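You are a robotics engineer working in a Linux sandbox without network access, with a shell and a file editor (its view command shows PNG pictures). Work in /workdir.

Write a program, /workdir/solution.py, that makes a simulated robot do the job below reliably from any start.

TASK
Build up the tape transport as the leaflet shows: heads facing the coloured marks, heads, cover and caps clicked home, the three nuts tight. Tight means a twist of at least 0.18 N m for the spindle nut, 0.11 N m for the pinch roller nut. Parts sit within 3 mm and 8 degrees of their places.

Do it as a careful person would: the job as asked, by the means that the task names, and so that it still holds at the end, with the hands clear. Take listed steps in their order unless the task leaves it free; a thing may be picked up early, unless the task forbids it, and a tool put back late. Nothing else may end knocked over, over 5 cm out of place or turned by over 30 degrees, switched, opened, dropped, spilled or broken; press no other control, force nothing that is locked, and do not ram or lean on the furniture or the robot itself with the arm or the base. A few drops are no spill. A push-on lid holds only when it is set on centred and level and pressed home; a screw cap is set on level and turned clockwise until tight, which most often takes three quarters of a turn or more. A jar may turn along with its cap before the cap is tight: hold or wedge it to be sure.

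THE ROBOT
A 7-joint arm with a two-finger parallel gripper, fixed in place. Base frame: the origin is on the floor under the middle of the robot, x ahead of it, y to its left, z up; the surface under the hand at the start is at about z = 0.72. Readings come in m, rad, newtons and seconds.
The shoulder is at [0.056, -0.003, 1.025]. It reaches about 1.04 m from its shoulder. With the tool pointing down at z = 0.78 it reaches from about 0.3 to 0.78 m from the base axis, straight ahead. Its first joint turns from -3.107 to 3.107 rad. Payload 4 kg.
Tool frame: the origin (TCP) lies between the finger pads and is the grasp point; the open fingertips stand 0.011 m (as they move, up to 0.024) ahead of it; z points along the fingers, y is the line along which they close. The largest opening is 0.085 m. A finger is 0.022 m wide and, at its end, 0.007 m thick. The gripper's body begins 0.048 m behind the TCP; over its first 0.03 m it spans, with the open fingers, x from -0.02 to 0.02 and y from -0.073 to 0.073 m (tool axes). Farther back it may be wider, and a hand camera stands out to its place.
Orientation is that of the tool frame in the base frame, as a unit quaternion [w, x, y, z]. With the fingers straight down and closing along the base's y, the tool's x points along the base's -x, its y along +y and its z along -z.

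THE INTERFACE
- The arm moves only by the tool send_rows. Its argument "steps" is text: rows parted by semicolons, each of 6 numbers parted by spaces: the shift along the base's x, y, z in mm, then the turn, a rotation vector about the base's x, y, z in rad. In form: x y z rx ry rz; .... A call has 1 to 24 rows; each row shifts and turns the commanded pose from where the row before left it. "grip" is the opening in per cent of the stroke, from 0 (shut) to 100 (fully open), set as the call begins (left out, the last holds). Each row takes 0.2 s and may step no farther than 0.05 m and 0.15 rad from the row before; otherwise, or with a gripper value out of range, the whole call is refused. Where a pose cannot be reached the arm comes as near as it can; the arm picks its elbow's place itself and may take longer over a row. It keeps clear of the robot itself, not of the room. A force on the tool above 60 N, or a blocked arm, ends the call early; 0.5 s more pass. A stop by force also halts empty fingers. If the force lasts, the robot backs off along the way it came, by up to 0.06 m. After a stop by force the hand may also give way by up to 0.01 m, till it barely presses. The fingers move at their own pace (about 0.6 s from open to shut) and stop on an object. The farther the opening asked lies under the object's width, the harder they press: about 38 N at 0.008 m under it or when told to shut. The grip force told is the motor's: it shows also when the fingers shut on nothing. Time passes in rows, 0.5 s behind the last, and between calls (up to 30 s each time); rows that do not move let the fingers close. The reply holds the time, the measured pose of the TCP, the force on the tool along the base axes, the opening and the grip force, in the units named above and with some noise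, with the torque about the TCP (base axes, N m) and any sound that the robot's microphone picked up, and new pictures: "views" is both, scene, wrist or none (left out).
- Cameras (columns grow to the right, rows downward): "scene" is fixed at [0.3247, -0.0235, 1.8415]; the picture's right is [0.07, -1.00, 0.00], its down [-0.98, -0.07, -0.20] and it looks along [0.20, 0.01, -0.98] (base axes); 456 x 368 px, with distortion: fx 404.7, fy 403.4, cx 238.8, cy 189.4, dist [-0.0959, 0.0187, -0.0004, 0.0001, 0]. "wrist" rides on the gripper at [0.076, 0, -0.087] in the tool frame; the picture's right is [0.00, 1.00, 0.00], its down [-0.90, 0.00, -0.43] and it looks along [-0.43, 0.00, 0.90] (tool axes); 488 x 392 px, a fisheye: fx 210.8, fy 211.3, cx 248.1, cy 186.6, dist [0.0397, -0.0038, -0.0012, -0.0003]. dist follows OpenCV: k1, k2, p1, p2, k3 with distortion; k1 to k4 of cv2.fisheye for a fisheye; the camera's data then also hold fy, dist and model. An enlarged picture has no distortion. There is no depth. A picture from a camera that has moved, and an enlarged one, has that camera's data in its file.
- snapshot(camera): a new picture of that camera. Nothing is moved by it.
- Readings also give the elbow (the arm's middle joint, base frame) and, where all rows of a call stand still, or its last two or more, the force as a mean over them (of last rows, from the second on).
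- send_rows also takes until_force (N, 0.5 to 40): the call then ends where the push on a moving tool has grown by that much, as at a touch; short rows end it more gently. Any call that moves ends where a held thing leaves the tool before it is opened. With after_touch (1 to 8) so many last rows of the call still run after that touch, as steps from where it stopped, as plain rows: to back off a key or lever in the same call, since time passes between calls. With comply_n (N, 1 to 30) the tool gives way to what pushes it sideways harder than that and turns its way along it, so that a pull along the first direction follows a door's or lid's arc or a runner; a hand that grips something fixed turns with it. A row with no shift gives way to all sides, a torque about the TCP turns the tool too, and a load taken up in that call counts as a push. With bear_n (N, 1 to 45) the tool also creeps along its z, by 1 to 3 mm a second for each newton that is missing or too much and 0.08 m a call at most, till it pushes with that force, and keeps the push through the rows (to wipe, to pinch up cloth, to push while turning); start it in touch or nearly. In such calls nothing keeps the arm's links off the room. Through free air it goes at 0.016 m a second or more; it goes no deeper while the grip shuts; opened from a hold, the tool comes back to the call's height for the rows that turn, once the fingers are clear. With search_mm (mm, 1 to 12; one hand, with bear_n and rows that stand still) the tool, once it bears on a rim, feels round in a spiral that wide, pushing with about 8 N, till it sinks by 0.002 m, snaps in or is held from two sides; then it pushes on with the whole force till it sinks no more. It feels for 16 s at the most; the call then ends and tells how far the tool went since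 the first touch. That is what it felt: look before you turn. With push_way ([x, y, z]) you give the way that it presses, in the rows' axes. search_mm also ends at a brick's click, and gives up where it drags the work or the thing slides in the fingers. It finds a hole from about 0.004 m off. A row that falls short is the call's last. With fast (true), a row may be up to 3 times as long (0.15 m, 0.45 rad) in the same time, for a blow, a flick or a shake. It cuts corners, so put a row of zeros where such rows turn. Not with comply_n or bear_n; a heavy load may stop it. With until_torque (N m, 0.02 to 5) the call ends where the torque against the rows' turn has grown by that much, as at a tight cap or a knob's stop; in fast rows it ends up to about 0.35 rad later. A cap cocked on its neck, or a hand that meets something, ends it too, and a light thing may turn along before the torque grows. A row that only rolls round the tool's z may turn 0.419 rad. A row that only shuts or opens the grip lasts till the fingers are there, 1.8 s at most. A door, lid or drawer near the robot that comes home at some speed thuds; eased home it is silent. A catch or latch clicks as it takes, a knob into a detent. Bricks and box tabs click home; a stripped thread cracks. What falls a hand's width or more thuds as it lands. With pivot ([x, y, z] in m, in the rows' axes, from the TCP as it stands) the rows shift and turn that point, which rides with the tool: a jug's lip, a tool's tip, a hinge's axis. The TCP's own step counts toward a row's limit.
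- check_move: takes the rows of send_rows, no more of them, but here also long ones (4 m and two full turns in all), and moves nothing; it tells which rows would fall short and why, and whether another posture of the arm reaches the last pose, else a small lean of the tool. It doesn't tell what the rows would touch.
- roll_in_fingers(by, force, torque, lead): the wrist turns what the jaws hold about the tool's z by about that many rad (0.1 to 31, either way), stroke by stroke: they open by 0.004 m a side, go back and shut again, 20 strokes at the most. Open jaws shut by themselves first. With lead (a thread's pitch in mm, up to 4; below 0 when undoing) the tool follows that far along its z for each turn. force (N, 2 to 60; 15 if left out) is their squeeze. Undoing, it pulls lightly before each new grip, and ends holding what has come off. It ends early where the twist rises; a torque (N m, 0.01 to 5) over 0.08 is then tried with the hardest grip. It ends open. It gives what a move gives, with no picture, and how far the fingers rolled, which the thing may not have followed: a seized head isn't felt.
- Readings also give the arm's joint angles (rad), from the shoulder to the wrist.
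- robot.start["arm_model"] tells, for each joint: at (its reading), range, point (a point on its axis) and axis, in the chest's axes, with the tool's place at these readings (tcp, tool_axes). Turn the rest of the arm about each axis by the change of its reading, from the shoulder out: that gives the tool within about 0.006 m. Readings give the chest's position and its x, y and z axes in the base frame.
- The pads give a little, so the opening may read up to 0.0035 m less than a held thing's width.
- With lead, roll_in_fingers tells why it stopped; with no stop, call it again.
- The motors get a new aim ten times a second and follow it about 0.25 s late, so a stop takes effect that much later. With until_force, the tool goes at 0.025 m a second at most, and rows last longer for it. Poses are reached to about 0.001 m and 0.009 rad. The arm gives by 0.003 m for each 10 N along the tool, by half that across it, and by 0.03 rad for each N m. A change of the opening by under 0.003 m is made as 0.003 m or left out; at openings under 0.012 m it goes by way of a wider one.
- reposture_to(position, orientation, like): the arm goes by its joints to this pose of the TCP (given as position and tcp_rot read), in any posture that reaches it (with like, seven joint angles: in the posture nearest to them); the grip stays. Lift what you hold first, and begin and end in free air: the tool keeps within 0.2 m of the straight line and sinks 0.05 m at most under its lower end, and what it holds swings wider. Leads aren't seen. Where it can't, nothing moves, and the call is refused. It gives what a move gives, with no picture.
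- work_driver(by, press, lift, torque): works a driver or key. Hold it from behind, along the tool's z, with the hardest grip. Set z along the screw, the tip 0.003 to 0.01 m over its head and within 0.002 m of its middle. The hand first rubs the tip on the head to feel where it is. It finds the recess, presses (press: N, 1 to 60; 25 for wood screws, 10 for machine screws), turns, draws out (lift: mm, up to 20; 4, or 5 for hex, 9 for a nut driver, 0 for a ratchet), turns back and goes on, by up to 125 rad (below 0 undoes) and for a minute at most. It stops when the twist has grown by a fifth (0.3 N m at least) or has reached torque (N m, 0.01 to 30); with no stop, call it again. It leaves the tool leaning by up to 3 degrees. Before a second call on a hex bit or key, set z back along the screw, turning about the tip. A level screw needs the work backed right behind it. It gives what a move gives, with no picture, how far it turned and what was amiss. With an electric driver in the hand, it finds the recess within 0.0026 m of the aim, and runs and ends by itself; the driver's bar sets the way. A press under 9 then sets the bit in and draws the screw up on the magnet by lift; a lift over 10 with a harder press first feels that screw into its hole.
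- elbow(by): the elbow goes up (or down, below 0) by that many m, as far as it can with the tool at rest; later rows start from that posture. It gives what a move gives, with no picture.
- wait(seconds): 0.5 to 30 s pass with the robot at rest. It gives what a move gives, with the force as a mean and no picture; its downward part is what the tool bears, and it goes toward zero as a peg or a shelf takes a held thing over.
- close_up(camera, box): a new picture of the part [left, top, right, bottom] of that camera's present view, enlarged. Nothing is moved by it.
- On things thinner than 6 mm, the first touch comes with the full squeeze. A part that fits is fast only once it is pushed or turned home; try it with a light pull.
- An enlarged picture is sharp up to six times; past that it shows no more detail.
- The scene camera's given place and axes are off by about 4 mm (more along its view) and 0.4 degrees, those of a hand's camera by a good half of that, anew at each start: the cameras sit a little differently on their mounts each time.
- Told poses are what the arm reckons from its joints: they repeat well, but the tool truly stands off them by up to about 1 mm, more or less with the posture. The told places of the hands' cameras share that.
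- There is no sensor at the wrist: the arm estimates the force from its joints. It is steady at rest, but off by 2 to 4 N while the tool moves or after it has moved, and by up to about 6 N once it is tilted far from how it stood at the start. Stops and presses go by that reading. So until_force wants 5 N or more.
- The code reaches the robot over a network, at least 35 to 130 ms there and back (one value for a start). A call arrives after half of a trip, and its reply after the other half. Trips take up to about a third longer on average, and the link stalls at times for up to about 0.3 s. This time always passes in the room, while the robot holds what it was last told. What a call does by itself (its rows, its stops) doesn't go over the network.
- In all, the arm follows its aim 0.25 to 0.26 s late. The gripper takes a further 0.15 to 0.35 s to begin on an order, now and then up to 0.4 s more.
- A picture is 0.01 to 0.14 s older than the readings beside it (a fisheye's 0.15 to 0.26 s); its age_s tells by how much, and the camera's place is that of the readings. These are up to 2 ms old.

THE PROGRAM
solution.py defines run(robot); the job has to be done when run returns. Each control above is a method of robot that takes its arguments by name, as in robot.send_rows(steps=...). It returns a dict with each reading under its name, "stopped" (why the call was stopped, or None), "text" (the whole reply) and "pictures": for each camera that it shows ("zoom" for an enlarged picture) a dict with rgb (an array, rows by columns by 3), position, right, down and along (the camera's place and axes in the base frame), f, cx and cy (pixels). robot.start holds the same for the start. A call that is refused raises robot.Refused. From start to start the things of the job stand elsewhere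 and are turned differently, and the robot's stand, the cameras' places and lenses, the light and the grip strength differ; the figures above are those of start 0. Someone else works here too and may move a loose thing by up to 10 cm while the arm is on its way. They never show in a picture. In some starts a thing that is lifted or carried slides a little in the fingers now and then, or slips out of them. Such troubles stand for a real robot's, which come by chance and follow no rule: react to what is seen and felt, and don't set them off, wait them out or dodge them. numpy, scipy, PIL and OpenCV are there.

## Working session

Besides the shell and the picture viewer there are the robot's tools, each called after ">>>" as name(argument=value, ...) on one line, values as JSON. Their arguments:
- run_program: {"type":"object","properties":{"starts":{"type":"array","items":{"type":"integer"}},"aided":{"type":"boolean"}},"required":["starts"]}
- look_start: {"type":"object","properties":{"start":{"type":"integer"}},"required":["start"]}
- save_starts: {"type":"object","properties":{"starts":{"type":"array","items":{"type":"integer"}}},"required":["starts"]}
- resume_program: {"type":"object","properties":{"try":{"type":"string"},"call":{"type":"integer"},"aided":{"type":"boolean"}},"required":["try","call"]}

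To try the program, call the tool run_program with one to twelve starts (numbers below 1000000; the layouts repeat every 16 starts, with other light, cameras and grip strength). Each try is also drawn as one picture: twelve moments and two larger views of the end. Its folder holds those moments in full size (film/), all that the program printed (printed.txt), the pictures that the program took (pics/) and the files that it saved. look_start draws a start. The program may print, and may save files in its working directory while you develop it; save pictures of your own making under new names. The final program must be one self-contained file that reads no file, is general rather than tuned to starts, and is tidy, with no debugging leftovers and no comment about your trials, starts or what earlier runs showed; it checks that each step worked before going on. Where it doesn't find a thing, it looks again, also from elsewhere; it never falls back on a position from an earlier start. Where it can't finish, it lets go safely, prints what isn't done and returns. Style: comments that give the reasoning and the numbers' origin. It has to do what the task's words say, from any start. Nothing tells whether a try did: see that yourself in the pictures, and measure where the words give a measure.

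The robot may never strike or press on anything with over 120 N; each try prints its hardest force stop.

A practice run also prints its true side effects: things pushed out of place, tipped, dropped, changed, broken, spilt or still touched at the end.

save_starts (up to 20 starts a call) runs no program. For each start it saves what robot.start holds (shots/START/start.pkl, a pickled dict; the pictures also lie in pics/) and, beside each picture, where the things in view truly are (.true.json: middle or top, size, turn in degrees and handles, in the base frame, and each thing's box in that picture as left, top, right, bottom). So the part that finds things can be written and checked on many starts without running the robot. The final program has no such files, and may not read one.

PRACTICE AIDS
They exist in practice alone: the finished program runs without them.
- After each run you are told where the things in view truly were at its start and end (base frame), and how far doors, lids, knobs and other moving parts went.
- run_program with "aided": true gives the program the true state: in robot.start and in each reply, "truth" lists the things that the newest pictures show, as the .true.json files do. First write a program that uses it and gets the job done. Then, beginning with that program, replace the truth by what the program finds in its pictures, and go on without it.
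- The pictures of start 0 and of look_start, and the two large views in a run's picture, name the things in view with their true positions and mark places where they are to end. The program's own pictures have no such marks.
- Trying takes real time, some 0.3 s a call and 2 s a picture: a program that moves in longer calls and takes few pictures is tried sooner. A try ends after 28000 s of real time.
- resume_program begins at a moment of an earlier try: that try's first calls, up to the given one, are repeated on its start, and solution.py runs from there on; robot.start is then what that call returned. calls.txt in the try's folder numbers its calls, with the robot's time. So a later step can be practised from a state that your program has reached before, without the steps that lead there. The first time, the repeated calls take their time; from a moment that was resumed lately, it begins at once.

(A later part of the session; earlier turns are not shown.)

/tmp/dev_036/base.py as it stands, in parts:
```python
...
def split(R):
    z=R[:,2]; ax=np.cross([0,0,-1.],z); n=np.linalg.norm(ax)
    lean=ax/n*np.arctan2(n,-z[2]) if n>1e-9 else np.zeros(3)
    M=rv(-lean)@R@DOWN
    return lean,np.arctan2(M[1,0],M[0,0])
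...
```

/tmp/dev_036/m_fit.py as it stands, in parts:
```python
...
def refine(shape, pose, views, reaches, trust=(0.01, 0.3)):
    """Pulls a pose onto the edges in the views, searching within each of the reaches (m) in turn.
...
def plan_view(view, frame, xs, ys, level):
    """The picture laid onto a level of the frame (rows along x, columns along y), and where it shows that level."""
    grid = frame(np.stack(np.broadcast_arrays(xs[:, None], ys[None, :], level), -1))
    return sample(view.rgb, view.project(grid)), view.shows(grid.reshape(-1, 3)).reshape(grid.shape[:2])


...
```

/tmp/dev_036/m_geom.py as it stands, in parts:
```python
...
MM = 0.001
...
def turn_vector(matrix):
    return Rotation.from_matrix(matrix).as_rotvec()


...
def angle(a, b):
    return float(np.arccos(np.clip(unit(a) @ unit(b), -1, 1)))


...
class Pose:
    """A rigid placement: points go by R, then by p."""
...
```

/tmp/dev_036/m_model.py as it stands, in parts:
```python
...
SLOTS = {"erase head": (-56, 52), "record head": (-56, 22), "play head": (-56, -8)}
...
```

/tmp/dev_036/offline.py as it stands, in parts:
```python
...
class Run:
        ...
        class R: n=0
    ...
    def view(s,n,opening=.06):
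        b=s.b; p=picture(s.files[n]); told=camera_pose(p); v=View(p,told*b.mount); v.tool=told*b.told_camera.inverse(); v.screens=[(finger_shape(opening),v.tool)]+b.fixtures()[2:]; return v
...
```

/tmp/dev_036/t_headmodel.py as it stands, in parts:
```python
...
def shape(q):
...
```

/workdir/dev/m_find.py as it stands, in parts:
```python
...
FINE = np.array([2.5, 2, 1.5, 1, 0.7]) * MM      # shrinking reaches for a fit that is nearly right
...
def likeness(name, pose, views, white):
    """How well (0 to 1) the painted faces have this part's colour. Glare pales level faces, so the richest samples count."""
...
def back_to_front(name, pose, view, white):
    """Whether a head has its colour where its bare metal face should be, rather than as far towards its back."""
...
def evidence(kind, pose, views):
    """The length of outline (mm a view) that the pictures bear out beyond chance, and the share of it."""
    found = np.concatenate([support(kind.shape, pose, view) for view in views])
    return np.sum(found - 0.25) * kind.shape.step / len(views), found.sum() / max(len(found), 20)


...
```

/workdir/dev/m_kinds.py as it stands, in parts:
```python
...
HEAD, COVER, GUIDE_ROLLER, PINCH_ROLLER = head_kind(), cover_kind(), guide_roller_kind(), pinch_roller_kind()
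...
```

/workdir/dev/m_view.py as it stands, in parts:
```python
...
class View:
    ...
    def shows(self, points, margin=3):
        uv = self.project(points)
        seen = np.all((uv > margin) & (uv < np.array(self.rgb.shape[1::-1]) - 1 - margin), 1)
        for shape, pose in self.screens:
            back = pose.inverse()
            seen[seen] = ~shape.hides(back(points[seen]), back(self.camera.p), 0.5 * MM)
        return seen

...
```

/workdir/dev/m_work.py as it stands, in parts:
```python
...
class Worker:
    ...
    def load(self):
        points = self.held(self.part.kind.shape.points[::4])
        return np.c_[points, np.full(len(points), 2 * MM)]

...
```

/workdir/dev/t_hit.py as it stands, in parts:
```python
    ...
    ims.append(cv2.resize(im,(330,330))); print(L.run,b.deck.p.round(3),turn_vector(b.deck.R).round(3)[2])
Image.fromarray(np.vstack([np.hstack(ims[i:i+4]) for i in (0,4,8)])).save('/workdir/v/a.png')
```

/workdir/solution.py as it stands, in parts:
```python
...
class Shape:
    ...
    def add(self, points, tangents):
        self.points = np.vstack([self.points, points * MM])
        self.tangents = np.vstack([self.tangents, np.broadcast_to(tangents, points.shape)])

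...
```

>>> run_program(starts=[300,301,302,303,304,305,306,307,308,309,310,311])

```text
start 300: the program ran to its end; ended at 1611 s after 598 calls; force stops 0; side effects: none; picture: runs/037_start300/film.png
truly, at the start (base frame, m): reel table middle [0.64, 0.358, 0.74], turned 143.0 degrees; guide roller middle [0.603, -0.07, 0.74], turned -90.0 degrees; reel table middle [0.669, 0.527, 0.738], turned -175.0 degrees; guide roller middle [0.73, -0.191, 0.74], turned -39.0 degrees; pinch roller middle [0.629, -0.15, 0.74], turned 111.0 degrees; erase head middle [0.76, -0.018, 0.741], turned 97.0 degrees; record head middle [0.465, -0.236, 0.741], turned -87.0 degrees; play head middle [0.795, -0.131, 0.731], turned -2.0 degrees; head cover middle [0.779, 0.426, 0.744], turned 161.0 degrees; spindle nut middle [0.55, 0.378, 0.738], turned -5.0 degrees; roller cap middle [0.335, -0.135, 0.726], turned 30.0 degrees; spindle nut middle [0.44, 0.491, 0.732], turned 44.0 degrees; roller cap middle [0.44, -0.17, 0.726], turned 110.0 degrees; pinch roller nut middle [0.378, -0.084, 0.727], turned 174.0 degrees; red synthesiser plug middle [0.491, -0.264, 0.727], turned -90.0 degrees; red synthesiser plug middle [0.491, -0.306, 0.727], turned -90.0 degrees
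truly, at the end (base frame, m): reel table middle [0.625, 0.221, 0.784], turned -164.0 degrees; guide roller middle [0.537, 0.013, 0.784], turned -61.0 degrees; reel table middle [0.625, 0.057, 0.784], turned -120.0 degrees; guide roller middle [0.523, 0.263, 0.784], turned 2.0 degrees; pinch roller middle [0.5, 0.069, 0.784], turned 152.0 degrees; head cover middle [0.517, 0.161, 0.795], turned -90.0 degrees; spindle nut middle [0.625, 0.057, 0.798], turned -61.0 degrees; roller cap middle [0.523, 0.263, 0.798], turned 79.0 degrees; spindle nut middle [0.625, 0.221, 0.798], turned 49.0 degrees; roller cap middle [0.537, 0.013, 0.798], turned 111.0 degrees; pinch roller nut middle [0.499, 0.069, 0.799], turned -175.0 degrees; tape transport middle [0.573, 0.139, 0.767], turned -90.0 degrees; brown work board middle [0.613, 0.14, 0.731], turned -90.0 degrees; tape transport leaflet middle [0.886, 0.14, 0.853], turned -90.0 degrees; red synthesiser plug middle [0.491, -0.264, 0.727], turned -90.0 degrees
the hand didn't arrive (stopped in row 6: the held thing left the tool; the commanded pose is now the measured one); trying again
The tape transport is built up.

start 301: the program ran to its end; ended at 1536 s after 596 calls; force stops 0; side effects: none; picture: runs/037_start301/film.png
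truly, at the start (base frame, m): reel table middle [0.612, 0.446, 0.74], turned 3.0 degrees; guide roller middle [0.481, -0.183, 0.74], turned 62.0 degrees; reel table middle [0.596, 0.562, 0.74], turned 20.0 degrees; guide roller middle [0.783, -0.118, 0.734], turned 124.0 degrees; pinch roller middle [0.574, -0.178, 0.74], turned 16.0 degrees; erase head middle [0.717, 0.105, 0.741], turned 79.0 degrees; record head middle [0.654, -0.172, 0.741], turned 133.0 degrees; play head middle [0.726, 0.0, 0.741], turned -77.0 degrees; head cover middle [0.731, 0.43, 0.746], turned -111.0 degrees; spindle nut middle [0.551, 0.391, 0.738], turned -151.0 degrees; roller cap middle [0.455, -0.041, 0.738], turned -61.0 degrees; spindle nut middle [0.47, 0.499, 0.738], turned 22.0 degrees; roller cap middle [0.459, -0.119, 0.738], turned -163.0 degrees; pinch roller nut middle [0.499, -0.049, 0.738], turned 144.0 degrees; tape transport middle [0.573, 0.19, 0.767], turned -90.0 degrees; red synthesiser plug middle [0.491, -0.214, 0.727], turned -90.0 degrees
truly, at the end (base frame, m): reel table middle [0.625, 0.271, 0.784], turned -74.0 degrees; guide roller middle [0.537, 0.064, 0.784], turned 100.0 degrees; reel table middle [0.626, 0.107, 0.784], turned 15.0 degrees; guide roller middle [0.524, 0.313, 0.784], turned -106.0 degrees; pinch roller middle [0.499, 0.119, 0.784], turned 77.0 degrees; head cover middle [0.517, 0.212, 0.795], turned -90.0 degrees; spindle nut middle [0.625, 0.272, 0.798], turned 113.0 degrees; roller cap middle [0.523, 0.314, 0.798], turned -24.0 degrees; spindle nut middle [0.625, 0.108, 0.798], turned -33.0 degrees; roller cap middle [0.537, 0.064, 0.798], turned -142.0 degrees; pinch roller nut middle [0.499, 0.12, 0.799], turned 125.0 degrees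; tape transport middle [0.573, 0.19, 0.767], turned -90.0 degrees; brown work board middle [0.613, 0.19, 0.731], turned -90.0 degrees; tape transport leaflet middle [0.886, 0.19, 0.853], turned -90.0 degrees
the hand didn't arrive (stopped in row 21: the held thing left the tool; the commanded pose is now the measured one); trying again
the erase head has shifted too far in the fingers; trying again
The tape transport is built up.

start 302: the program ran to its end; ended at 1448 s after 521 calls; force stops 0; side effects: none; picture: runs/037_start302/film.png
truly, at the start (base frame, m): reel table middle [0.613, 0.468, 0.74], turned -90.0 degrees; guide roller middle [0.599, -0.15, 0.734], turned -60.0 degrees; reel table middle [0.626, 0.596, 0.74], turned 115.0 degrees; guide roller middle [0.541, -0.15, 0.734], turned -27.0 degrees; pinch roller middle [0.655, -0.153, 0.735], turned -125.0 degrees; erase head middle [0.75, -0.009, 0.741], turned -140.0 degrees; record head middle [0.748, -0.089, 0.741], turned -103.0 degrees; play head middle [0.659, -0.006, 0.741], turned 7.0 degrees; head cover middle [0.714, 0.487, 0.746], turned 136.0 degrees; spindle nut middle [0.547, 0.498, 0.738], turned -39.0 degrees; roller cap middle [0.481, -0.114, 0.738], turned -6.0 degrees; spindle nut middle [0.56, 0.559, 0.738], turned -89.0 degrees; roller cap middle [0.462, 0.042, 0.738], turned 87.0 degrees; pinch roller nut middle [0.56, 0.028, 0.738], turned -77.0 degrees; tape transport middle [0.573, 0.24, 0.767], turned -90.0 degrees; brown work board middle [0.613, 0.24, 0.731], turned -90.0 degrees
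truly, at the end (base frame, m): reel table middle [0.625, 0.158, 0.784], turned -93.0 degrees; guide roller middle [0.538, 0.114, 0.784], turned -97.0 degrees; reel table middle [0.626, 0.322, 0.784], turned 37.0 degrees; guide roller middle [0.523, 0.364, 0.784], turned 111.0 degrees; pinch roller middle [0.5, 0.17, 0.784], turned -76.0 degrees; head cover middle [0.517, 0.262, 0.795], turned -90.0 degrees; spindle nut middle [0.625, 0.322, 0.798], turned -74.0 degrees; roller cap middle [0.523, 0.364, 0.798], turned 43.0 degrees; spindle nut middle [0.625, 0.158, 0.798], turned -133.0 degrees; roller cap middle [0.537, 0.114, 0.798], turned 64.0 degrees; pinch roller nut middle [0.499, 0.17, 0.799], turned -58.0 degrees; tape transport middle [0.573, 0.24, 0.767], turned -90.0 degrees; brown work board middle [0.613, 0.24, 0.731], turned -90.0 degrees; tape transport leaflet middle [0.886, 0.24, 0.853], turned -90.0 degrees
The tape transport is built up.

start 303: the program ran to its end; ended at 1670 s after 655 calls; force stops 0; side effects: none; picture: runs/037_start303/film.png
truly, at the start (base frame, m): reel table middle [0.663, 0.368, 0.74], turned -90.0 degrees; guide roller middle [0.646, -0.117, 0.74], turned -93.0 degrees; reel table middle [0.648, 0.471, 0.74], turned 46.0 degrees; guide roller middle [0.668, -0.206, 0.74], turned -135.0 degrees; pinch roller middle [0.786, -0.147, 0.74], turned -59.0 degrees; erase head middle [0.711, -0.051, 0.741], turned -24.0 degrees; record head middle [0.557, -0.249, 0.736], turned -90.0 degrees; play head middle [0.768, -0.044, 0.741], turned 97.0 degrees; head cover middle [0.839, 0.433, 0.743], turned 8.0 degrees; spindle nut middle [0.515, 0.384, 0.738], turned -134.0 degrees; roller cap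 middle [0.489, -0.18, 0.726], turned 58.0 degrees; spindle nut middle [0.492, 0.493, 0.733], turned -131.0 degrees; roller cap middle [0.507, -0.102, 0.738], turned -58.0 degrees; pinch roller nut middle [0.608, -0.184, 0.738], turned -53.0 degrees; tape transport middle [0.623, 0.14, 0.767], turned -90.0 degrees; brown work board middle [0.663, 0.14, 0.731], turned -90.0 degrees
truly, at the end (base frame, m): reel table middle [0.676, 0.222, 0.784], turned -101.0 degrees; guide roller middle [0.574, 0.264, 0.784], turned -58.0 degrees; reel table middle [0.675, 0.058, 0.784], turned 15.0 degrees; guide roller middle [0.587, 0.014, 0.784], turned -116.0 degrees; pinch roller middle [0.549, 0.07, 0.784], turned -10.0 degrees; head cover middle [0.567, 0.162, 0.795], turned -90.0 degrees; spindle nut middle [0.675, 0.222, 0.798], turned -174.0 degrees; roller cap middle [0.587, 0.014, 0.798], turned 60.0 degrees; spindle nut middle [0.675, 0.058, 0.798], turned -155.0 degrees; roller cap middle [0.573, 0.264, 0.798], turned -13.0 degrees; pinch roller nut middle [0.549, 0.07, 0.799], turned -28.0 degrees; tape transport middle [0.623, 0.14, 0.767], turned -90.0 degrees; brown work board middle [0.663, 0.14, 0.731], turned -90.0 degrees; tape transport leaflet middle [0.936, 0.14, 0.853], turned -90.0 degrees; red synthesiser plug middle [0.541, -0.266, 0.727], turned -90.0 degrees
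The tape transport is built up.

start 304: the program ran to its end; ended at 1883 s after 731 calls; force stops 0; side effects: none; picture: runs/037_start304/film.png
truly, at the start (base frame, m): reel table middle [0.648, 0.327, 0.74], turned 32.0 degrees; guide roller middle [0.678, -0.303, 0.74], turned -179.0 degrees; reel table middle [0.596, 0.435, 0.736], turned -166.0 degrees; guide roller middle [0.816, -0.245, 0.74], turned -67.0 degrees; pinch roller middle [0.646, -0.252, 0.74], turned -8.0 degrees; erase head middle [0.67, -0.162, 0.741], turned -79.0 degrees; record head middle [0.498, -0.351, 0.729], turned -98.0 degrees; play head middle [0.809, -0.046, 0.741], turned -101.0 degrees; head cover middle [0.742, 0.409, 0.745], turned -109.0 degrees; spindle nut middle [0.543, 0.248, 0.738], turned 127.0 degrees; roller cap middle [0.505, -0.151, 0.738], turned 51.0 degrees; spindle nut middle [0.422, 0.38, 0.727], turned -29.0 degrees; roller cap middle [0.43, -0.213, 0.726], turned 91.0 degrees; pinch roller nut middle [0.53, -0.311, 0.738], turned 88.0 degrees; tape transport middle [0.623, 0.04, 0.767], turned -90.0 degrees; brown work board middle [0.663, 0.04, 0.731], turned -90.0 degrees
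truly, at the end (base frame, m): reel table middle [0.676, 0.122, 0.784], turned 15.0 degrees; guide roller middle [0.587, -0.086, 0.784], turned -154.0 degrees; reel table middle [0.676, -0.042, 0.784], turned 102.0 degrees; guide roller middle [0.574, 0.164, 0.784], turned -52.0 degrees; pinch roller middle [0.549, -0.03, 0.784], turned 41.0 degrees; head cover middle [0.567, 0.062, 0.795], turned -90.0 degrees; spindle nut middle [0.675, -0.042, 0.798], turned 61.0 degrees; roller cap middle [0.587, -0.086, 0.798], turned 9.0 degrees; spindle nut middle [0.675, 0.122, 0.798], turned -77.0 degrees; roller cap middle [0.573, 0.164, 0.798], turned 133.0 degrees; pinch roller nut middle [0.549, -0.03, 0.799], turned 114.0 degrees; tape transport middle [0.623, 0.04, 0.767], turned -90.0 degrees; brown work board middle [0.663, 0.04, 0.731], turned -90.0 degrees; tape transport leaflet middle [0.936, 0.04, 0.853], turned -90.0 degrees
the hand didn't arrive (stopped in row 8: the held thing left the tool; the commanded pose is now the measured one); trying again
the hand didn't arrive (stopped in row 3: the held thing left the tool; the commanded pose is now the measured one); trying again
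the hand didn't arrive (stopped in row 15: the held thing left the tool; the commanded pose is now the measured one); trying again
The tape transport is built up.

start 305: the program ran to its end; ended at 1572 s after 584 calls; force stops 0; side effects: none; picture: runs/037_start305/film.png
truly, at the start (base frame, m): reel table middle [0.734, 0.038, 0.74], turned 130.0 degrees; guide roller middle [0.603, -0.37, 0.74], turned -90.0 degrees; reel table middle [0.59, 0.108, 0.74], turned -48.0 degrees; guide roller middle [0.491, -0.55, 0.741], turned 60.0 degrees; pinch roller middle [0.765, -0.549, 0.736], turned 13.0 degrees; erase head middle [0.644, -0.359, 0.741], turned -166.0 degrees; record head middle [0.578, -0.549, 0.736], turned -90.0 degrees; play head middle [0.732, -0.364, 0.741], turned -155.0 degrees; head cover middle [0.73, 0.156, 0.746], turned -9.0 degrees; spindle nut middle [0.445, 0.08, 0.734], turned 74.0 degrees; roller cap middle [0.457, -0.367, 0.738], turned 7.0 degrees; spindle nut middle [0.482, 0.175, 0.738], turned -160.0 degrees; roller cap middle [0.529, -0.405, 0.738], turned -110.0 degrees; pinch roller nut middle [0.482, -0.493, 0.738], turned 106.0 degrees; tape transport middle [0.573, -0.16, 0.767], turned -90.0 degrees
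truly, at the end (base frame, m): reel table middle [0.625, -0.079, 0.784], turned 121.0 degrees; guide roller middle [0.537, -0.287, 0.784], turned -76.0 degrees; reel table middle [0.625, -0.243, 0.784], turned -79.0 degrees; guide roller middle [0.523, -0.037, 0.784], turned 112.0 degrees; pinch roller middle [0.499, -0.231, 0.784], turned 10.0 degrees; head cover middle [0.517, -0.139, 0.795], turned -90.0 degrees; spindle nut middle [0.625, -0.243, 0.798], turned -22.0 degrees; roller cap middle [0.537, -0.287, 0.798], turned 28.0 degrees; spindle nut middle [0.625, -0.079, 0.798], turned 158.0 degrees; roller cap middle [0.523, -0.037, 0.798], turned -77.0 degrees; pinch roller nut middle [0.499, -0.231, 0.799], turned 92.0 degrees; tape transport middle [0.573, -0.161, 0.767], turned -90.0 degrees; brown work board middle [0.613, -0.16, 0.731], turned -90.0 degrees; tape transport leaflet middle [0.886, -0.16, 0.853], turned -90.0 degrees
the head cover isn't where it was; trying again
The tape transport is built up.

start 306: the program ran to its end; ended at 1516 s after 569 calls; force stops 0; side effects: none; picture: runs/037_start306/film.png
truly, at the start (base frame, m): reel table middle [0.76, 0.427, 0.74], turned 88.0 degrees; guide roller middle [0.619, -0.216, 0.74], turned -44.0 degrees; reel table middle [0.55, 0.481, 0.736], turned -52.0 degrees; guide roller middle [0.572, -0.3, 0.734], turned 171.0 degrees; pinch roller middle [0.754, -0.258, 0.74], turned 3.0 degrees; erase head middle [0.732, -0.007, 0.741], turned 101.0 degrees; record head middle [0.756, -0.206, 0.741], turned 172.0 degrees; play head middle [0.642, -0.136, 0.741], turned 2.0 degrees; head cover middle [0.698, 0.365, 0.746], turned -90.0 degrees; spindle nut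 middle [0.548, 0.363, 0.738], turned -5.0 degrees; roller cap middle [0.513, -0.21, 0.738], turned 62.0 degrees; spindle nut middle [0.491, 0.399, 0.738], turned -171.0 degrees; roller cap middle [0.315, -0.159, 0.726], turned -164.0 degrees; pinch roller nut middle [0.391, -0.112, 0.727], turned 144.0 degrees; red synthesiser plug middle [0.491, -0.314, 0.727], turned -90.0 degrees; red synthesiser plug middle [0.491, -0.356, 0.727], turned -90.0 degrees
truly, at the end (base frame, m): reel table middle [0.625, 0.171, 0.784], turned 80.0 degrees; guide roller middle [0.523, 0.213, 0.784], turned -2.0 degrees; reel table middle [0.625, 0.007, 0.784], turned -108.0 degrees; guide roller middle [0.537, -0.037, 0.784], turned -108.0 degrees; pinch roller middle [0.499, 0.019, 0.784], turned 60.0 degrees; head cover middle [0.517, 0.112, 0.795], turned -90.0 degrees; spindle nut middle [0.625, 0.171, 0.798], turned -27.0 degrees; roller cap middle [0.523, 0.214, 0.798], turned 117.0 degrees; spindle nut middle [0.625, 0.007, 0.798], turned 135.0 degrees; roller cap middle [0.537, -0.036, 0.798], turned -165.0 degrees; pinch roller nut middle [0.499, 0.02, 0.799], turned 154.0 degrees; tape transport middle [0.573, 0.09, 0.767], turned -90.0 degrees; brown work board middle [0.613, 0.09, 0.731], turned -90.0 degrees; tape transport leaflet middle [0.886, 0.09, 0.853], turned -90.0 degrees; red synthesiser plug middle [0.491, -0.314, 0.727], turned -90.0 degrees
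the hand didn't arrive (stopped in row 9: the held thing left the tool; the commanded pose is now the measured one); trying again
the hand didn't arrive (stopped in row 5: the held thing left the tool; the commanded pose is now the measured one); trying again
The tape transport is built up.

start 307: the program ran to its end; ended at 1503 s after 558 calls; force stops 0; side effects: none; picture: runs/037_start307/film.png
truly, at the start (base frame, m): reel table middle [0.779, 0.307, 0.738], turned 118.0 degrees; guide roller middle [0.743, -0.331, 0.74], turned 38.0 degrees; reel table middle [0.594, 0.332, 0.74], turned -31.0 degrees; guide roller middle [0.685, -0.332, 0.74], turned -114.0 degrees; pinch roller middle [0.591, -0.231, 0.74], turned 88.0 degrees; erase head middle [0.752, 0.084, 0.741], turned -46.0 degrees; record head middle [0.687, -0.286, 0.749], turned -90.0 degrees; play head middle [0.609, -0.163, 0.741], turned 104.0 degrees; head cover middle [0.68, 0.417, 0.744], turned -88.0 degrees; spindle nut middle [0.345, 0.179, 0.727], turned 142.0 degrees; roller cap middle [0.495, -0.209, 0.738], turned 155.0 degrees; spindle nut middle [0.48, 0.373, 0.738], turned 127.0 degrees; roller cap middle [0.472, -0.292, 0.738], turned -50.0 degrees; pinch roller nut middle [0.438, -0.226, 0.727], turned -177.0 degrees; tape transport middle [0.573, 0.04, 0.767], turned -90.0 degrees; brown work board middle [0.613, 0.04, 0.731], turned -90.0 degrees
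truly, at the end (base frame, m): reel table middle [0.625, 0.122, 0.784], turned -140.0 degrees; guide roller middle [0.537, -0.086, 0.784], turned 63.0 degrees; reel table middle [0.625, -0.042, 0.784], turned -63.0 degrees; guide roller middle [0.523, 0.164, 0.784], turned -6.0 degrees; pinch roller middle [0.499, -0.03, 0.784], turned 146.0 degrees; head cover middle [0.517, 0.062, 0.795], turned -90.0 degrees; spindle nut middle [0.625, -0.042, 0.798], turned 92.0 degrees; roller cap middle [0.537, -0.086, 0.798], turned 169.0 degrees; spindle nut middle [0.625, 0.122, 0.798], turned 85.0 degrees; roller cap middle [0.523, 0.164, 0.798], turned 0.0 degrees; pinch roller nut middle [0.499, -0.03, 0.799], turned -175.0 degrees; tape transport middle [0.573, 0.04, 0.767], turned -90.0 degrees; brown work board middle [0.613, 0.04, 0.731], turned -90.0 degrees; tape transport leaflet middle [0.886, 0.04, 0.853], turned -90.0 degrees; red synthesiser plug middle [0.491, -0.364, 0.727], turned -90.0 degrees
the hand didn't arrive (stopped in row 22: the held thing left the tool; the commanded pose is now the measured one); trying again
The tape transport is built up.

start 308: the program ran to its end; ended at 1369 s after 517 calls; force stops 0; side effects: none; picture: runs/037_start308/film.png
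truly, at the start (base frame, m): reel table middle [0.766, 0.466, 0.74], turned 150.0 degrees; guide roller middle [0.603, -0.02, 0.74], turned -90.0 degrees; reel table middle [0.706, 0.564, 0.74], turned -92.0 degrees; guide roller middle [0.749, -0.153, 0.74], turned -72.0 degrees; pinch roller middle [0.616, -0.202, 0.736], turned -151.0 degrees; erase head middle [0.731, 0.064, 0.741], turned -53.0 degrees; record head middle [0.524, -0.178, 0.741], turned -74.0 degrees; play head middle [0.71, 0.164, 0.741], turned 82.0 degrees; head cover middle [0.643, 0.434, 0.746], turned 40.0 degrees; spindle nut middle [0.551, 0.432, 0.738], turned 119.0 degrees; roller cap middle [0.422, -0.07, 0.726], turned 85.0 degrees; spindle nut middle [0.482, 0.542, 0.738], turned 83.0 degrees; roller cap middle [0.484, -0.015, 0.738], turned 89.0 degrees; pinch roller nut middle [0.557, -0.084, 0.738], turned -172.0 degrees; red synthesiser plug middle [0.491, -0.214, 0.727], turned -90.0 degrees; tape transport middle [0.573, 0.19, 0.767], turned -90.0 degrees
truly, at the end (base frame, m): reel table middle [0.625, 0.271, 0.784], turned -99.0 degrees; guide roller middle [0.537, 0.064, 0.784], turned -71.0 degrees; reel table middle [0.625, 0.108, 0.784], turned -157.0 degrees; guide roller middle [0.523, 0.314, 0.784], turned -30.0 degrees; pinch roller middle [0.499, 0.12, 0.784], turned -118.0 degrees; head cover middle [0.517, 0.212, 0.795], turned -90.0 degrees; spindle nut middle [0.625, 0.108, 0.798], turned 76.0 degrees; roller cap middle [0.523, 0.314, 0.798], turned 156.0 degrees; spindle nut middle [0.625, 0.272, 0.798], turned 43.0 degrees; roller cap middle [0.537, 0.064, 0.798], turned 128.0 degrees; pinch roller nut middle [0.499, 0.12, 0.799], turned -148.0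 degrees; tape transport middle [0.573, 0.19, 0.767], turned -90.0 degrees; brown work board middle [0.613, 0.19, 0.731], turned -90.0 degrees; tape transport leaflet middle [0.886, 0.19, 0.853], turned -90.0 degrees
The tape transport is built up.

start 309: the program ran to its end; ended at 1446 s after 531 calls; force stops 0; side effects: none; picture: runs/037_start309/film.png
truly, at the start (base frame, m): reel table middle [0.512, 0.474, 0.739], turned 103.0 degrees; guide roller middle [0.577, -0.281, 0.74], turned -145.0 degrees; reel table middle [0.694, 0.349, 0.74], turned -92.0 degrees; guide roller middle [0.653, -0.183, 0.74], turned -90.0 degrees; pinch roller middle [0.792, -0.281, 0.74], turned -19.0 degrees; erase head middle [0.789, -0.002, 0.741], turned 72.0 degrees; record head middle [0.811, -0.2, 0.741], turned -117.0 degrees; play head middle [0.784, -0.094, 0.741], turned -61.0 degrees; head cover middle [0.786, 0.427, 0.746], turned -79.0 degrees; spindle nut middle [0.469, 0.33, 0.727], turned -67.0 degrees; roller cap middle [0.435, -0.231, 0.726], turned -84.0 degrees; spindle nut middle [0.527, 0.397, 0.738], turned 17.0 degrees; roller cap middle [0.519, -0.103, 0.738], turned 147.0 degrees; pinch roller nut middle [0.49, -0.146, 0.727], turned 77.0 degrees
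truly, at the end (base frame, m): reel table middle [0.675, 0.008, 0.784], turned 34.0 degrees; guide roller middle [0.573, 0.214, 0.784], turned -57.0 degrees; reel table middle [0.675, 0.172, 0.784], turned -105.0 degrees; guide roller middle [0.587, -0.036, 0.784], turned -78.0 degrees; pinch roller middle [0.549, 0.02, 0.784], turned 44.0 degrees; head cover middle [0.567, 0.112, 0.795], turned -91.0 degrees; spindle nut middle [0.675, 0.008, 0.798], turned -119.0 degrees; roller cap middle [0.587, -0.036, 0.798], turned -49.0 degrees; spindle nut middle [0.675, 0.172, 0.798], turned -26.0 degrees; roller cap middle [0.573, 0.214, 0.798], turned -122.0 degrees; pinch roller nut middle [0.549, 0.02, 0.799], turned 87.0 degrees; tape transport middle [0.623, 0.09, 0.767], turned -90.0 degrees; brown work board middle [0.663, 0.09, 0.731], turned -90.0 degrees; tape transport leaflet middle [0.936, 0.09, 0.853], turned -90.0 degrees
The tape transport is built up.

start 310: the program ran to its end; ended at 1467 s after 516 calls; force stops 0; side effects: none; picture: runs/037_start310/film.png
truly, at the start (base frame, m): reel table middle [0.613, 0.268, 0.74], turned -90.0 degrees; guide roller middle [0.632, -0.249, 0.74], turned 170.0 degrees; reel table middle [0.616, 0.436, 0.735], turned 112.0 degrees; guide roller middle [0.72, -0.327, 0.74], turned 1.0 degrees; pinch roller middle [0.653, -0.332, 0.74], turned -116.0 degrees; erase head middle [0.763, -0.192, 0.741], turned -135.0 degrees; record head middle [0.75, -0.259, 0.741], turned -90.0 degrees; play head middle [0.618, -0.182, 0.741], turned 46.0 degrees; head cover middle [0.689, 0.279, 0.746], turned -80.0 degrees; spindle nut middle [0.414, 0.238, 0.727], turned 108.0 degrees; roller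 cap middle [0.485, -0.173, 0.738], turned 32.0 degrees; spindle nut middle [0.578, 0.36, 0.738], turned 102.0 degrees; roller cap middle [0.376, -0.251, 0.726], turned 87.0 degrees; pinch roller nut middle [0.521, -0.276, 0.738], turned 170.0 degrees; tape transport middle [0.573, 0.04, 0.767], turned -90.0 degrees; brown work board middle [0.613, 0.04, 0.731], turned -90.0 degrees
truly, at the end (base frame, m): reel table middle [0.625, 0.123, 0.784], turned -151.0 degrees; guide roller middle [0.537, -0.085, 0.784], turned -168.0 degrees; reel table middle [0.625, -0.041, 0.784], turned 19.0 degrees; guide roller middle [0.523, 0.165, 0.784], turned 52.0 degrees; pinch roller middle [0.499, -0.029, 0.784], turned -2.0 degrees; head cover middle [0.517, 0.062, 0.795], turned -90.0 degrees; spindle nut middle [0.625, -0.042, 0.798], turned 56.0 degrees; roller cap middle [0.537, -0.086, 0.798], turned 42.0 degrees; spindle nut middle [0.625, 0.122, 0.798], turned 44.0 degrees; roller cap middle [0.523, 0.164, 0.798], turned 127.0 degrees; pinch roller nut middle [0.499, -0.03, 0.799], turned -167.0 degrees; tape transport middle [0.573, 0.04, 0.767], turned -90.0 degrees; brown work board middle [0.613, 0.04, 0.731], turned -90.0 degrees; tape transport leaflet middle [0.886, 0.04, 0.853], turned -90.0 degrees; red synthesiser plug middle [0.491, -0.364, 0.727], turned -90.0 degrees
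The tape transport is built up.

start 311: the program ran to its end; ended at 1463 s after 548 calls; force stops 0; side effects: none; picture: runs/037_start311/film.png
truly, at the start (base frame, m): reel table middle [0.613, 0.268, 0.74], turned -90.0 degrees; guide roller middle [0.653, -0.256, 0.74], turned -57.0 degrees; reel table middle [0.601, 0.383, 0.74], turned -122.0 degrees; guide roller middle [0.71, -0.336, 0.74], turned 138.0 degrees; pinch roller middle [0.596, -0.206, 0.74], turned -101.0 degrees; erase head middle [0.758, -0.16, 0.741], turned -109.0 degrees; record head middle [0.766, -0.293, 0.741], turned -60.0 degrees; play head middle [0.745, 0.003, 0.741], turned -42.0 degrees; head cover middle [0.753, 0.324, 0.746], turned 95.0 degrees; spindle nut middle [0.455, 0.266, 0.738], turned 149.0 degrees; roller cap middle [0.512, -0.258, 0.738], turned 127.0 degrees; spindle nut middle [0.513, 0.396, 0.738], turned 150.0 degrees; roller cap middle [0.463, -0.233, 0.738], turned 47.0 degrees; pinch roller nut middle [0.348, -0.28, 0.727], turned 137.0 degrees; tape transport middle [0.573, 0.04, 0.767], turned -90.0 degrees; brown work board middle [0.613, 0.04, 0.731], turned -90.0 degrees
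truly, at the end (base frame, m): reel table middle [0.626, 0.121, 0.784], turned -95.0 degrees; guide roller middle [0.537, -0.087, 0.784], turned -54.0 degrees; reel table middle [0.625, -0.042, 0.784], turned -164.0 degrees; guide roller middle [0.524, 0.163, 0.784], turned -160.0 degrees; pinch roller middle [0.499, -0.03, 0.784], turned -45.0 degrees; head cover middle [0.517, 0.062, 0.795], turned -90.0 degrees; spindle nut middle [0.625, -0.042, 0.798], turned 94.0 degrees; roller cap middle [0.523, 0.164, 0.798], turned 176.0 degrees; spindle nut middle [0.625, 0.122, 0.798], turned 104.0 degrees; roller cap middle [0.537, -0.086, 0.798], turned 64.0 degrees; pinch roller nut middle [0.499, -0.03, 0.799], turned -177.0 degrees; tape transport middle [0.573, 0.04, 0.767], turned -90.0 degrees; brown work board middle [0.613, 0.04, 0.731], turned -90.0 degrees; tape transport leaflet middle [0.886, 0.04, 0.853], turned -90.0 degrees; red synthesiser plug middle [0.491, -0.364, 0.727], turned -90.0 degrees
the hand didn't arrive (stopped in row 7: the held thing left the tool; the commanded pose is now the measured one); trying again
The tape transport is built up.
```

```bash
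cd /workdir/runs; ls 037_start304 | head; head -5 037_start304/calls.txt | cut -c1-250; grep -n "roll_in" 037_start304/calls.txt | cut -c1-330 | head -12; cat ../dev/offline.py | head -40
```

```text
calls.txt
film
film.png
pics
printed.txt
solution.py
1 12.9 s reposture_to
2 14.9 s send_rows
3 15.1 s close_up
4 18.9 s send_rows
5 19.0 s close_up
528:528 1086.7 s roll_in_fingers
529:529 1146.0 s roll_in_fingers
531:531 1197.3 s roll_in_fingers
533:533 1210.1 s roll_in_fingers
651:651 1483.0 s roll_in_fingers
653:653 1544.6 s roll_in_fingers
655:655 1598.3 s roll_in_fingers
657:657 1611.2 s roll_in_fingers
687:687 1717.7 s roll_in_fingers
690:690 1781.0 s roll_in_fingers
692:692 1834.7 s roll_in_fingers
695:695 1849.4 s roll_in_fingers
"""rebuilds the bench (deck, mount, white) from the pictures of a built-file run"""
import sys,glob,json,pickle,os,time
from drv import *
from PIL import Image
def picture(f):
    j=json.load(open(f[:-4]+'.json')); j['rgb']=np.array(Image.open(f).convert('RGB')); return j
class Run:
    def __init__(s,run):
        s.dir=d='/workdir/runs/'+run
        calls=[int(l.split()[0]) for l in open(d+'/calls.txt') if l.split()[-1]=='close_up']
        s.files=dict(zip(calls,sorted(glob.glob(d+'/pics/*_zoom.png'),key=lambda x:int(x.split('/')[-1].split('_')[0])))); s.calls=calls
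        class R: n=0
        w,_=restore(R(),sorted(glob.glob('/workdir/runs/023_start8/ck_*'))[0].split('runs/')[1]); s.w=w; b=s.b=w.bench; b.parts=[]; b.mount=Pose(); b.deck=None; b.cords=np.zeros((0,3)); w.finder.doubtful=[]
        if os.path.exists(d+'/cal.pkl'): b.deck,b.mount,b.white=pickle.load(open(d+'/cal.pkl','rb')); return
        for k in range(3):
            v=s.view(calls[k],.085); deck=spot_deck(v,.772)
            if support(DECK,deck,v).mean()>.4: break
        V=[s.view(n,.085) for n in calls[k+1:k+6]]
        deck,b.mount=fit_mount(V,deck,np.array([9,9,8,7,6,5,4,3,2,1.5,1,.7,.5,.5])*MM); b.deck=Pose(swing(deck.z,UP)@deck.R,deck.p)
        plate=deck(np.array([(x,y,0) for x in (-20,-10,0,10) for y in (-20,0,20)])*MM); b.white=np.median(np.vstack([sample(v.rgb,v.project(plate)) for v in V]),0)
        pickle.dump((b.deck,b.mount,b.white),open(d+'/cal.pkl','wb'))
    def view(s,n,opening=.06):
        b=s.b; p=picture(s.files[n]); told=camera_pose(p); v=View(p,told*b.mount); v.tool=told*b.told_camera.inverse(); v.screens=[(finger_shape(opening),v.tool)]+b.fixtures()[2:]; return v
    def use(s,ns): V=[s.view(n) for n in ns]; s.b.close_views=lambda p,r:V; return V
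```

View /workdir/runs/037_start304/film.png

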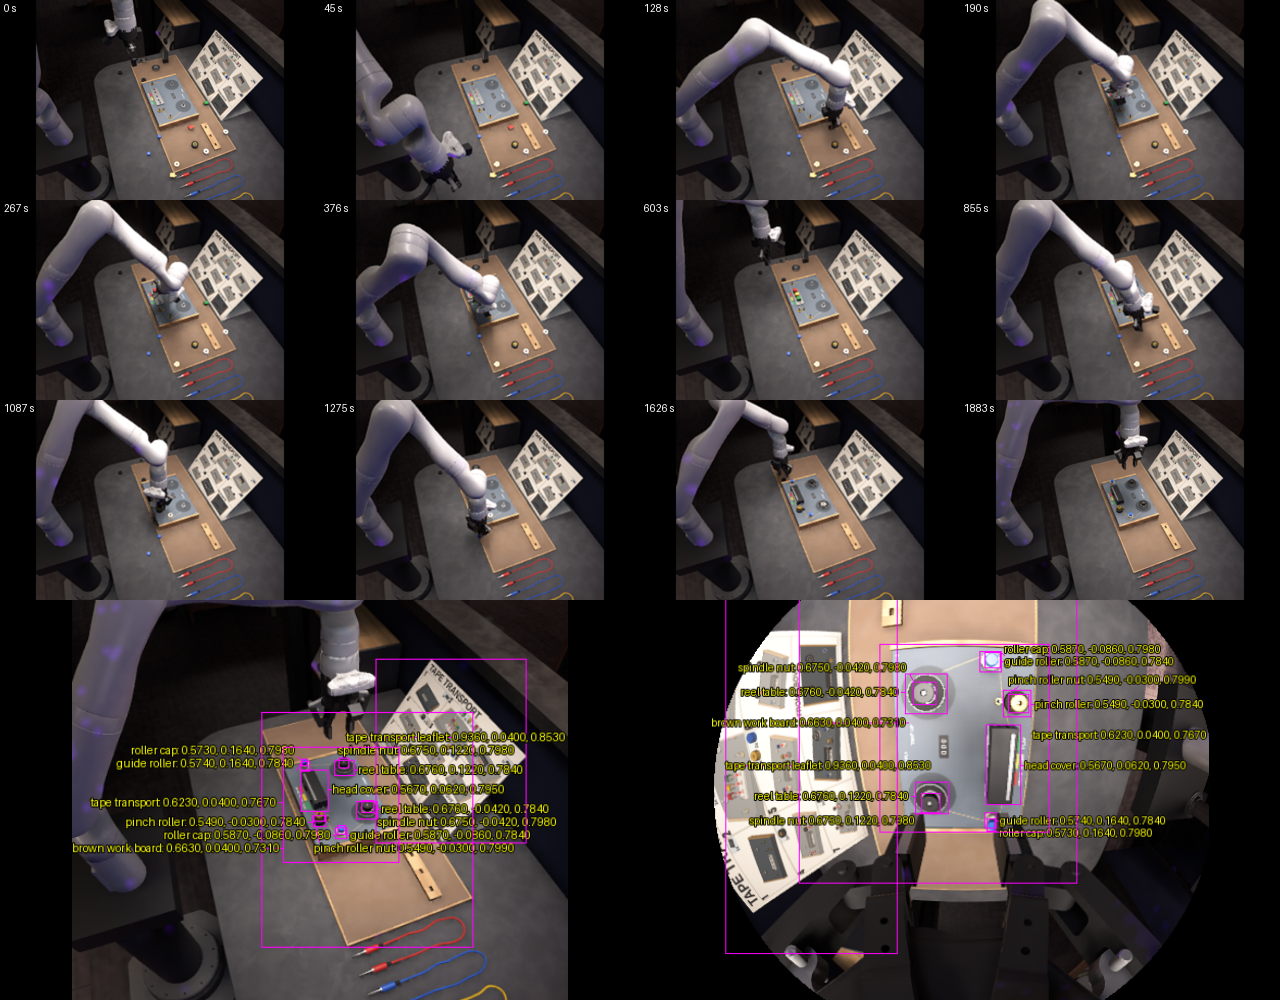

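```bash
cd /workdir/dev; cat > t_heads.py <<'E'
"""the heads as last seen before the cover, for each start of a built-file run"""
from offline import *
tiles=[]
for d in sorted(glob.glob(f'/workdir/runs/{sys.argv[1]}_start*')):
    r=Run(d.split('/')[-1]); b=r.b; mid=b.deck(np.array([-56,22,19])*MM); best=None
    goals={n:b.deck*Pose(p=np.array([*at,8])*MM) for n,at in SLOTS.items()}
    for n in r.calls[15:]:
        j=json.load(open(r.files[n][:-4]+'.json'))
        if np.linalg.norm(np.array(j['position'])-mid)>0.3 or angle(np.array(j['along']),mid-j['position'])>0.6: continue
        v=r.view(n,.05); 
        e=[evidence(HEAD,g,[v])[1]*likeness(k,g,[v],b.white) for k,g in goals.items()]
        if best is None or min(e)>best[0]: best=min(e),n,v
    _,n,v=best; out=[]
    for k,g in goals.items():
        p=refine(HEAD.shape,g,[v],FINE,(0.001,0.05)); out.append(f'{k[:5]} {np.degrees(np.linalg.norm(turn_vector(p.R@g.R.T))):.0f}deg btf={bool(back_to_front(k,p,v,b.white))}')
    xs=np.arange(-100,-30,.33)*MM; ys=np.arange(-35,80,.33)*MM
    im=plan_view(v,b.deck,xs,ys,0.022)[0].copy(); cv2.putText(im,d[-3:],(4,16),0,.55,(255,255,0),2); tiles.append(im)
    print(d[-8:],n,round(best[0],2),out,flush=True)
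while len(tiles)%4: tiles.append(0*tiles[0])
cv2.imwrite('/workdir/v/a.png',np.vstack([np.hstack(tiles[i:i+4]) for i in range(0,len(tiles),4)])[...,::-1])
E
timeout 560 python t_heads.py 037
```

```text
start300 247 0.25 ['erase 2deg btf=False', 'recor 2deg btf=False', 'play  2deg btf=False']
start301 235 0.02 ['erase 1deg btf=False', 'recor 2deg btf=False', 'play  1deg btf=False']
start302 167 0.02 ['erase 4deg btf=False', 'recor 3deg btf=False', 'play  0deg btf=False']
start303 284 0.34 ['erase 3deg btf=False', 'recor 1deg btf=False', 'play  2deg btf=False']
start304 371 0.23 ['erase 1deg btf=False', 'recor 1deg btf=False', 'play  3deg btf=False']
start305 140 0.01 ['erase 2deg btf=False', 'recor 1deg btf=False', 'play  4deg btf=False']
start306 168 0.09 ['erase 1deg btf=False', 'recor 2deg btf=False', 'play  1deg btf=False']
start307 113 0.01 ['erase 1deg btf=False', 'recor 2deg btf=False', 'play  8deg btf=False']
start308 161 0.07 ['erase 2deg btf=False', 'recor 4deg btf=False', 'play  1deg btf=False']
start309 150 0.01 ['erase 2deg btf=False', 'recor 1deg btf=False', 'play  9deg btf=False']
start310 152 0.01 ['erase 3deg btf=False', 'recor 2deg btf=False', 'play  3deg btf=False']
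start311 236 0.37 ['erase 1deg btf=False', 'recor 1deg btf=False', 'play  2deg btf=False']
```

View /workdir/v/a.png

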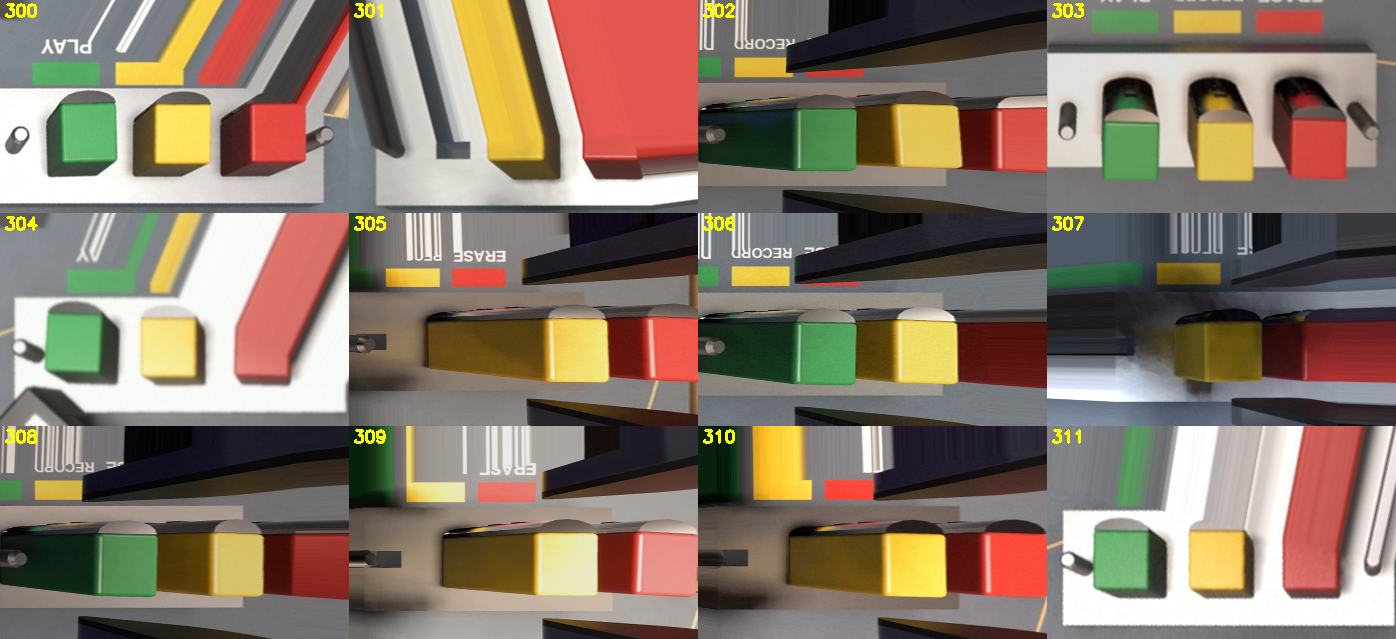

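```bash
cd /workdir/dev; cat > t_heads.py <<'E'
"""each head as best seen in its slot, for each start of a built-file run"""
from offline import *
tiles=[]
for d in sorted(glob.glob(f'/workdir/runs/{sys.argv[1]}_start*')):
    r=Run(d.split('/')[-1]); b=r.b; mid=b.deck(np.array([-56,22,19])*MM); best={}
    goals={n:b.deck*Pose(p=np.array([*at,8])*MM) for n,at in SLOTS.items()}
    for n in r.calls[15:]:
        j=json.load(open(r.files[n][:-4]+'.json'))
        if np.linalg.norm(np.array(j['position'])-mid)>0.3 or angle(np.array(j['along']),mid-j['position'])>0.8: continue
        v=r.view(n,.03); v.screens=v.screens[1:]
        for k,g in goals.items():
            if not v.shows(g(HEAD.shape.points[HEAD.shape.points[:,2]>0.02])).all(): continue
            e=evidence(HEAD,refine(HEAD.shape,g,[v],FINE,(0.001,0.02)),[v])[1]*likeness(k,g,[v],b.white)
            if k not in best or e>best[k][0]: best[k]=e,n,v
        v.tensors={}
    out=[]; row=[]
    for k,g in list(goals.items())[::-1]:
        e,n,v=best[k]; p=refine(HEAD.shape,g,[v],FINE,(0.001,0.05)); out.append(f'{k[:5]} n{n} {e:.2f} {np.degrees(np.linalg.norm(turn_vector(p.R@g.R.T))):.0f}deg')
        y=SLOTS[k][1]; row.append(plan_view(v,b.deck,np.arange(-76,-38,.27)*MM,np.arange(y-15,y+15,.27)*MM,0.030)[0])
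    im=np.hstack(row+[0*row[0][:,:6]]).copy(); cv2.putText(im,d[-3:],(4,16),0,.55,(255,255,0),2); tiles.append(im)
    print(d[-8:],out,flush=True)
while len(tiles)%3: tiles.append(0*tiles[0])
cv2.imwrite('/workdir/v/a.png',np.vstack([np.hstack(tiles[i:i+3]) for i in range(0,len(tiles),3)])[...,::-1])
E
timeout 560 python t_heads.py 037
```

```text
start300 ['play  n245 0.66 2deg', 'recor n245 0.74 1deg', 'erase n94 0.86 1deg']
start301 ['play  n264 0.34 1deg', 'recor n201 0.85 1deg', 'erase n201 0.61 1deg']
start302 ['play  n167 0.45 0deg', 'recor n121 0.87 3deg', 'erase n74 0.74 1deg']
start303 ['play  n344 0.62 3deg', 'recor n143 0.84 1deg', 'erase n94 0.66 3deg']
start304 ['play  n371 0.53 3deg', 'recor n141 0.88 1deg', 'erase n93 0.76 1deg']
start305 ['play  n199 0.26 0deg', 'recor n140 0.89 1deg', 'erase n91 0.64 2deg']
start306 ['play  n168 0.29 1deg', 'recor n141 0.88 2deg', 'erase n91 0.74 0deg']
start307 ['play  n162 0.36 1deg', 'recor n113 0.46 2deg', 'erase n92 0.82 0deg']
start308 ['play  n161 0.20 1deg', 'recor n152 0.43 1deg', 'erase n88 0.45 0deg']
start309 ['play  n209 0.67 3deg', 'recor n150 0.83 1deg', 'erase n92 0.85 2deg']
start310 ['play  n202 0.14 2deg', 'recor n152 0.88 2deg', 'erase n152 0.40 3deg']
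start311 ['play  n236 0.58 2deg', 'recor n138 0.91 0deg', 'erase n94 0.44 0deg']
```

View /workdir/v/a.png

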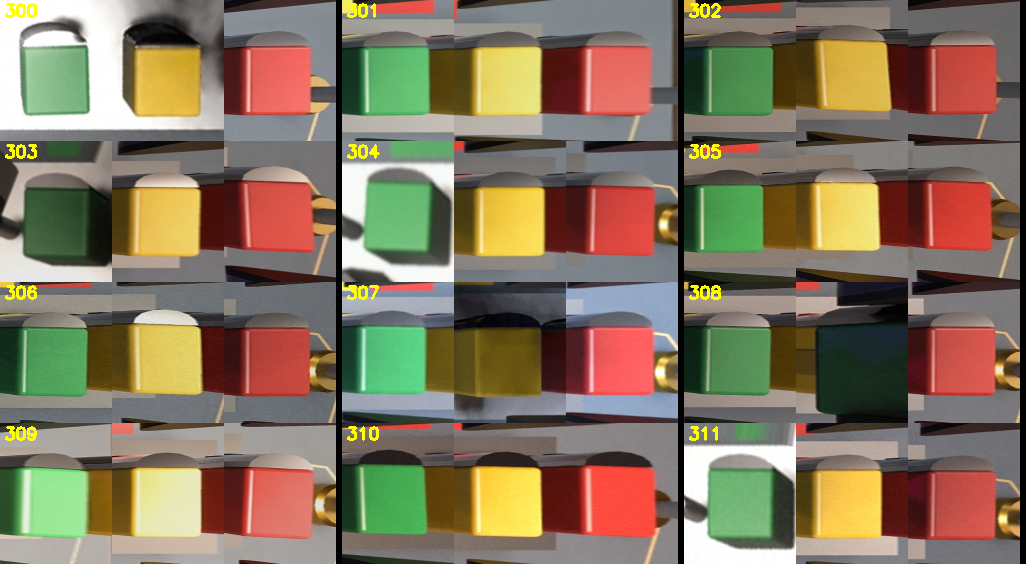

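```bash
cd /workdir; python - <<'E'
import ast,re,collections
s=open('solution.py').read(); t=ast.parse(s)
words=collections.Counter()
for n in ast.walk(t):
    if isinstance(n,ast.Name) and isinstance(n.ctx,ast.Load): words[n.id]+=1
    if isinstance(n,ast.Attribute) and isinstance(n.ctx,ast.Load): words[n.attr]+=1
defs=set()
for n in ast.walk(t):
    if isinstance(n,(ast.FunctionDef,ast.ClassDef)): defs.add(n.name)
    if isinstance(n,ast.Name) and isinstance(n.ctx,ast.Store): defs.add(n.id)
    if isinstance(n,ast.Attribute) and isinstance(n.ctx,ast.Store): defs.add(n.attr)
print('never read:',[d for d in defs if not words[d]])
for f in ast.walk(t):
    if isinstance(f,ast.FunctionDef):
        loads={n.id for n in ast.walk(f) if isinstance(n,ast.Name) and isinstance(n.ctx,ast.Load)}
        st={n.id for n in ast.walk(f) if isinstance(n,ast.Name) and isinstance(n.ctx,ast.Store)}|{a.arg for a in f.args.args}
        u=st-loads-{'_','self'}
        if u: print(f.name,u)
E
grep -n -i "open(\|truth\|pickle\|start [0-9]\|trial\b\|debug\|TODO\|earlier run\|print(" solution.py; awk 'length>130{print FILENAME": "FNR": "length}' solution.py; cmp solution.py cand_037.py && echo same
```

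```text
never read: ['__init__', '__mul__', '__call__', '_', 'run']
1114:            trial = refine(kind.shape, Pose(R, pose(kind.middle + step[:3]) - R @ kind.middle), views,
1116:            if (length := evidence(kind, trial, views)[0]) > best:
1117:                best, pose = length, trial
1949:                print(f"{setback}; trying again")
1958:                print(f"{setback}; trying again")
1991:        print(f"Not seen in place at the end: {', '.join(amiss)}" if amiss else "The tape transport is built up.")
1993:        print(f"Stopped, as {reason}. Not done: {', '.join(step.name for step in left) or 'the last look'}.")
solution.py: 906: 131
solution.py: 1592: 134
same
```

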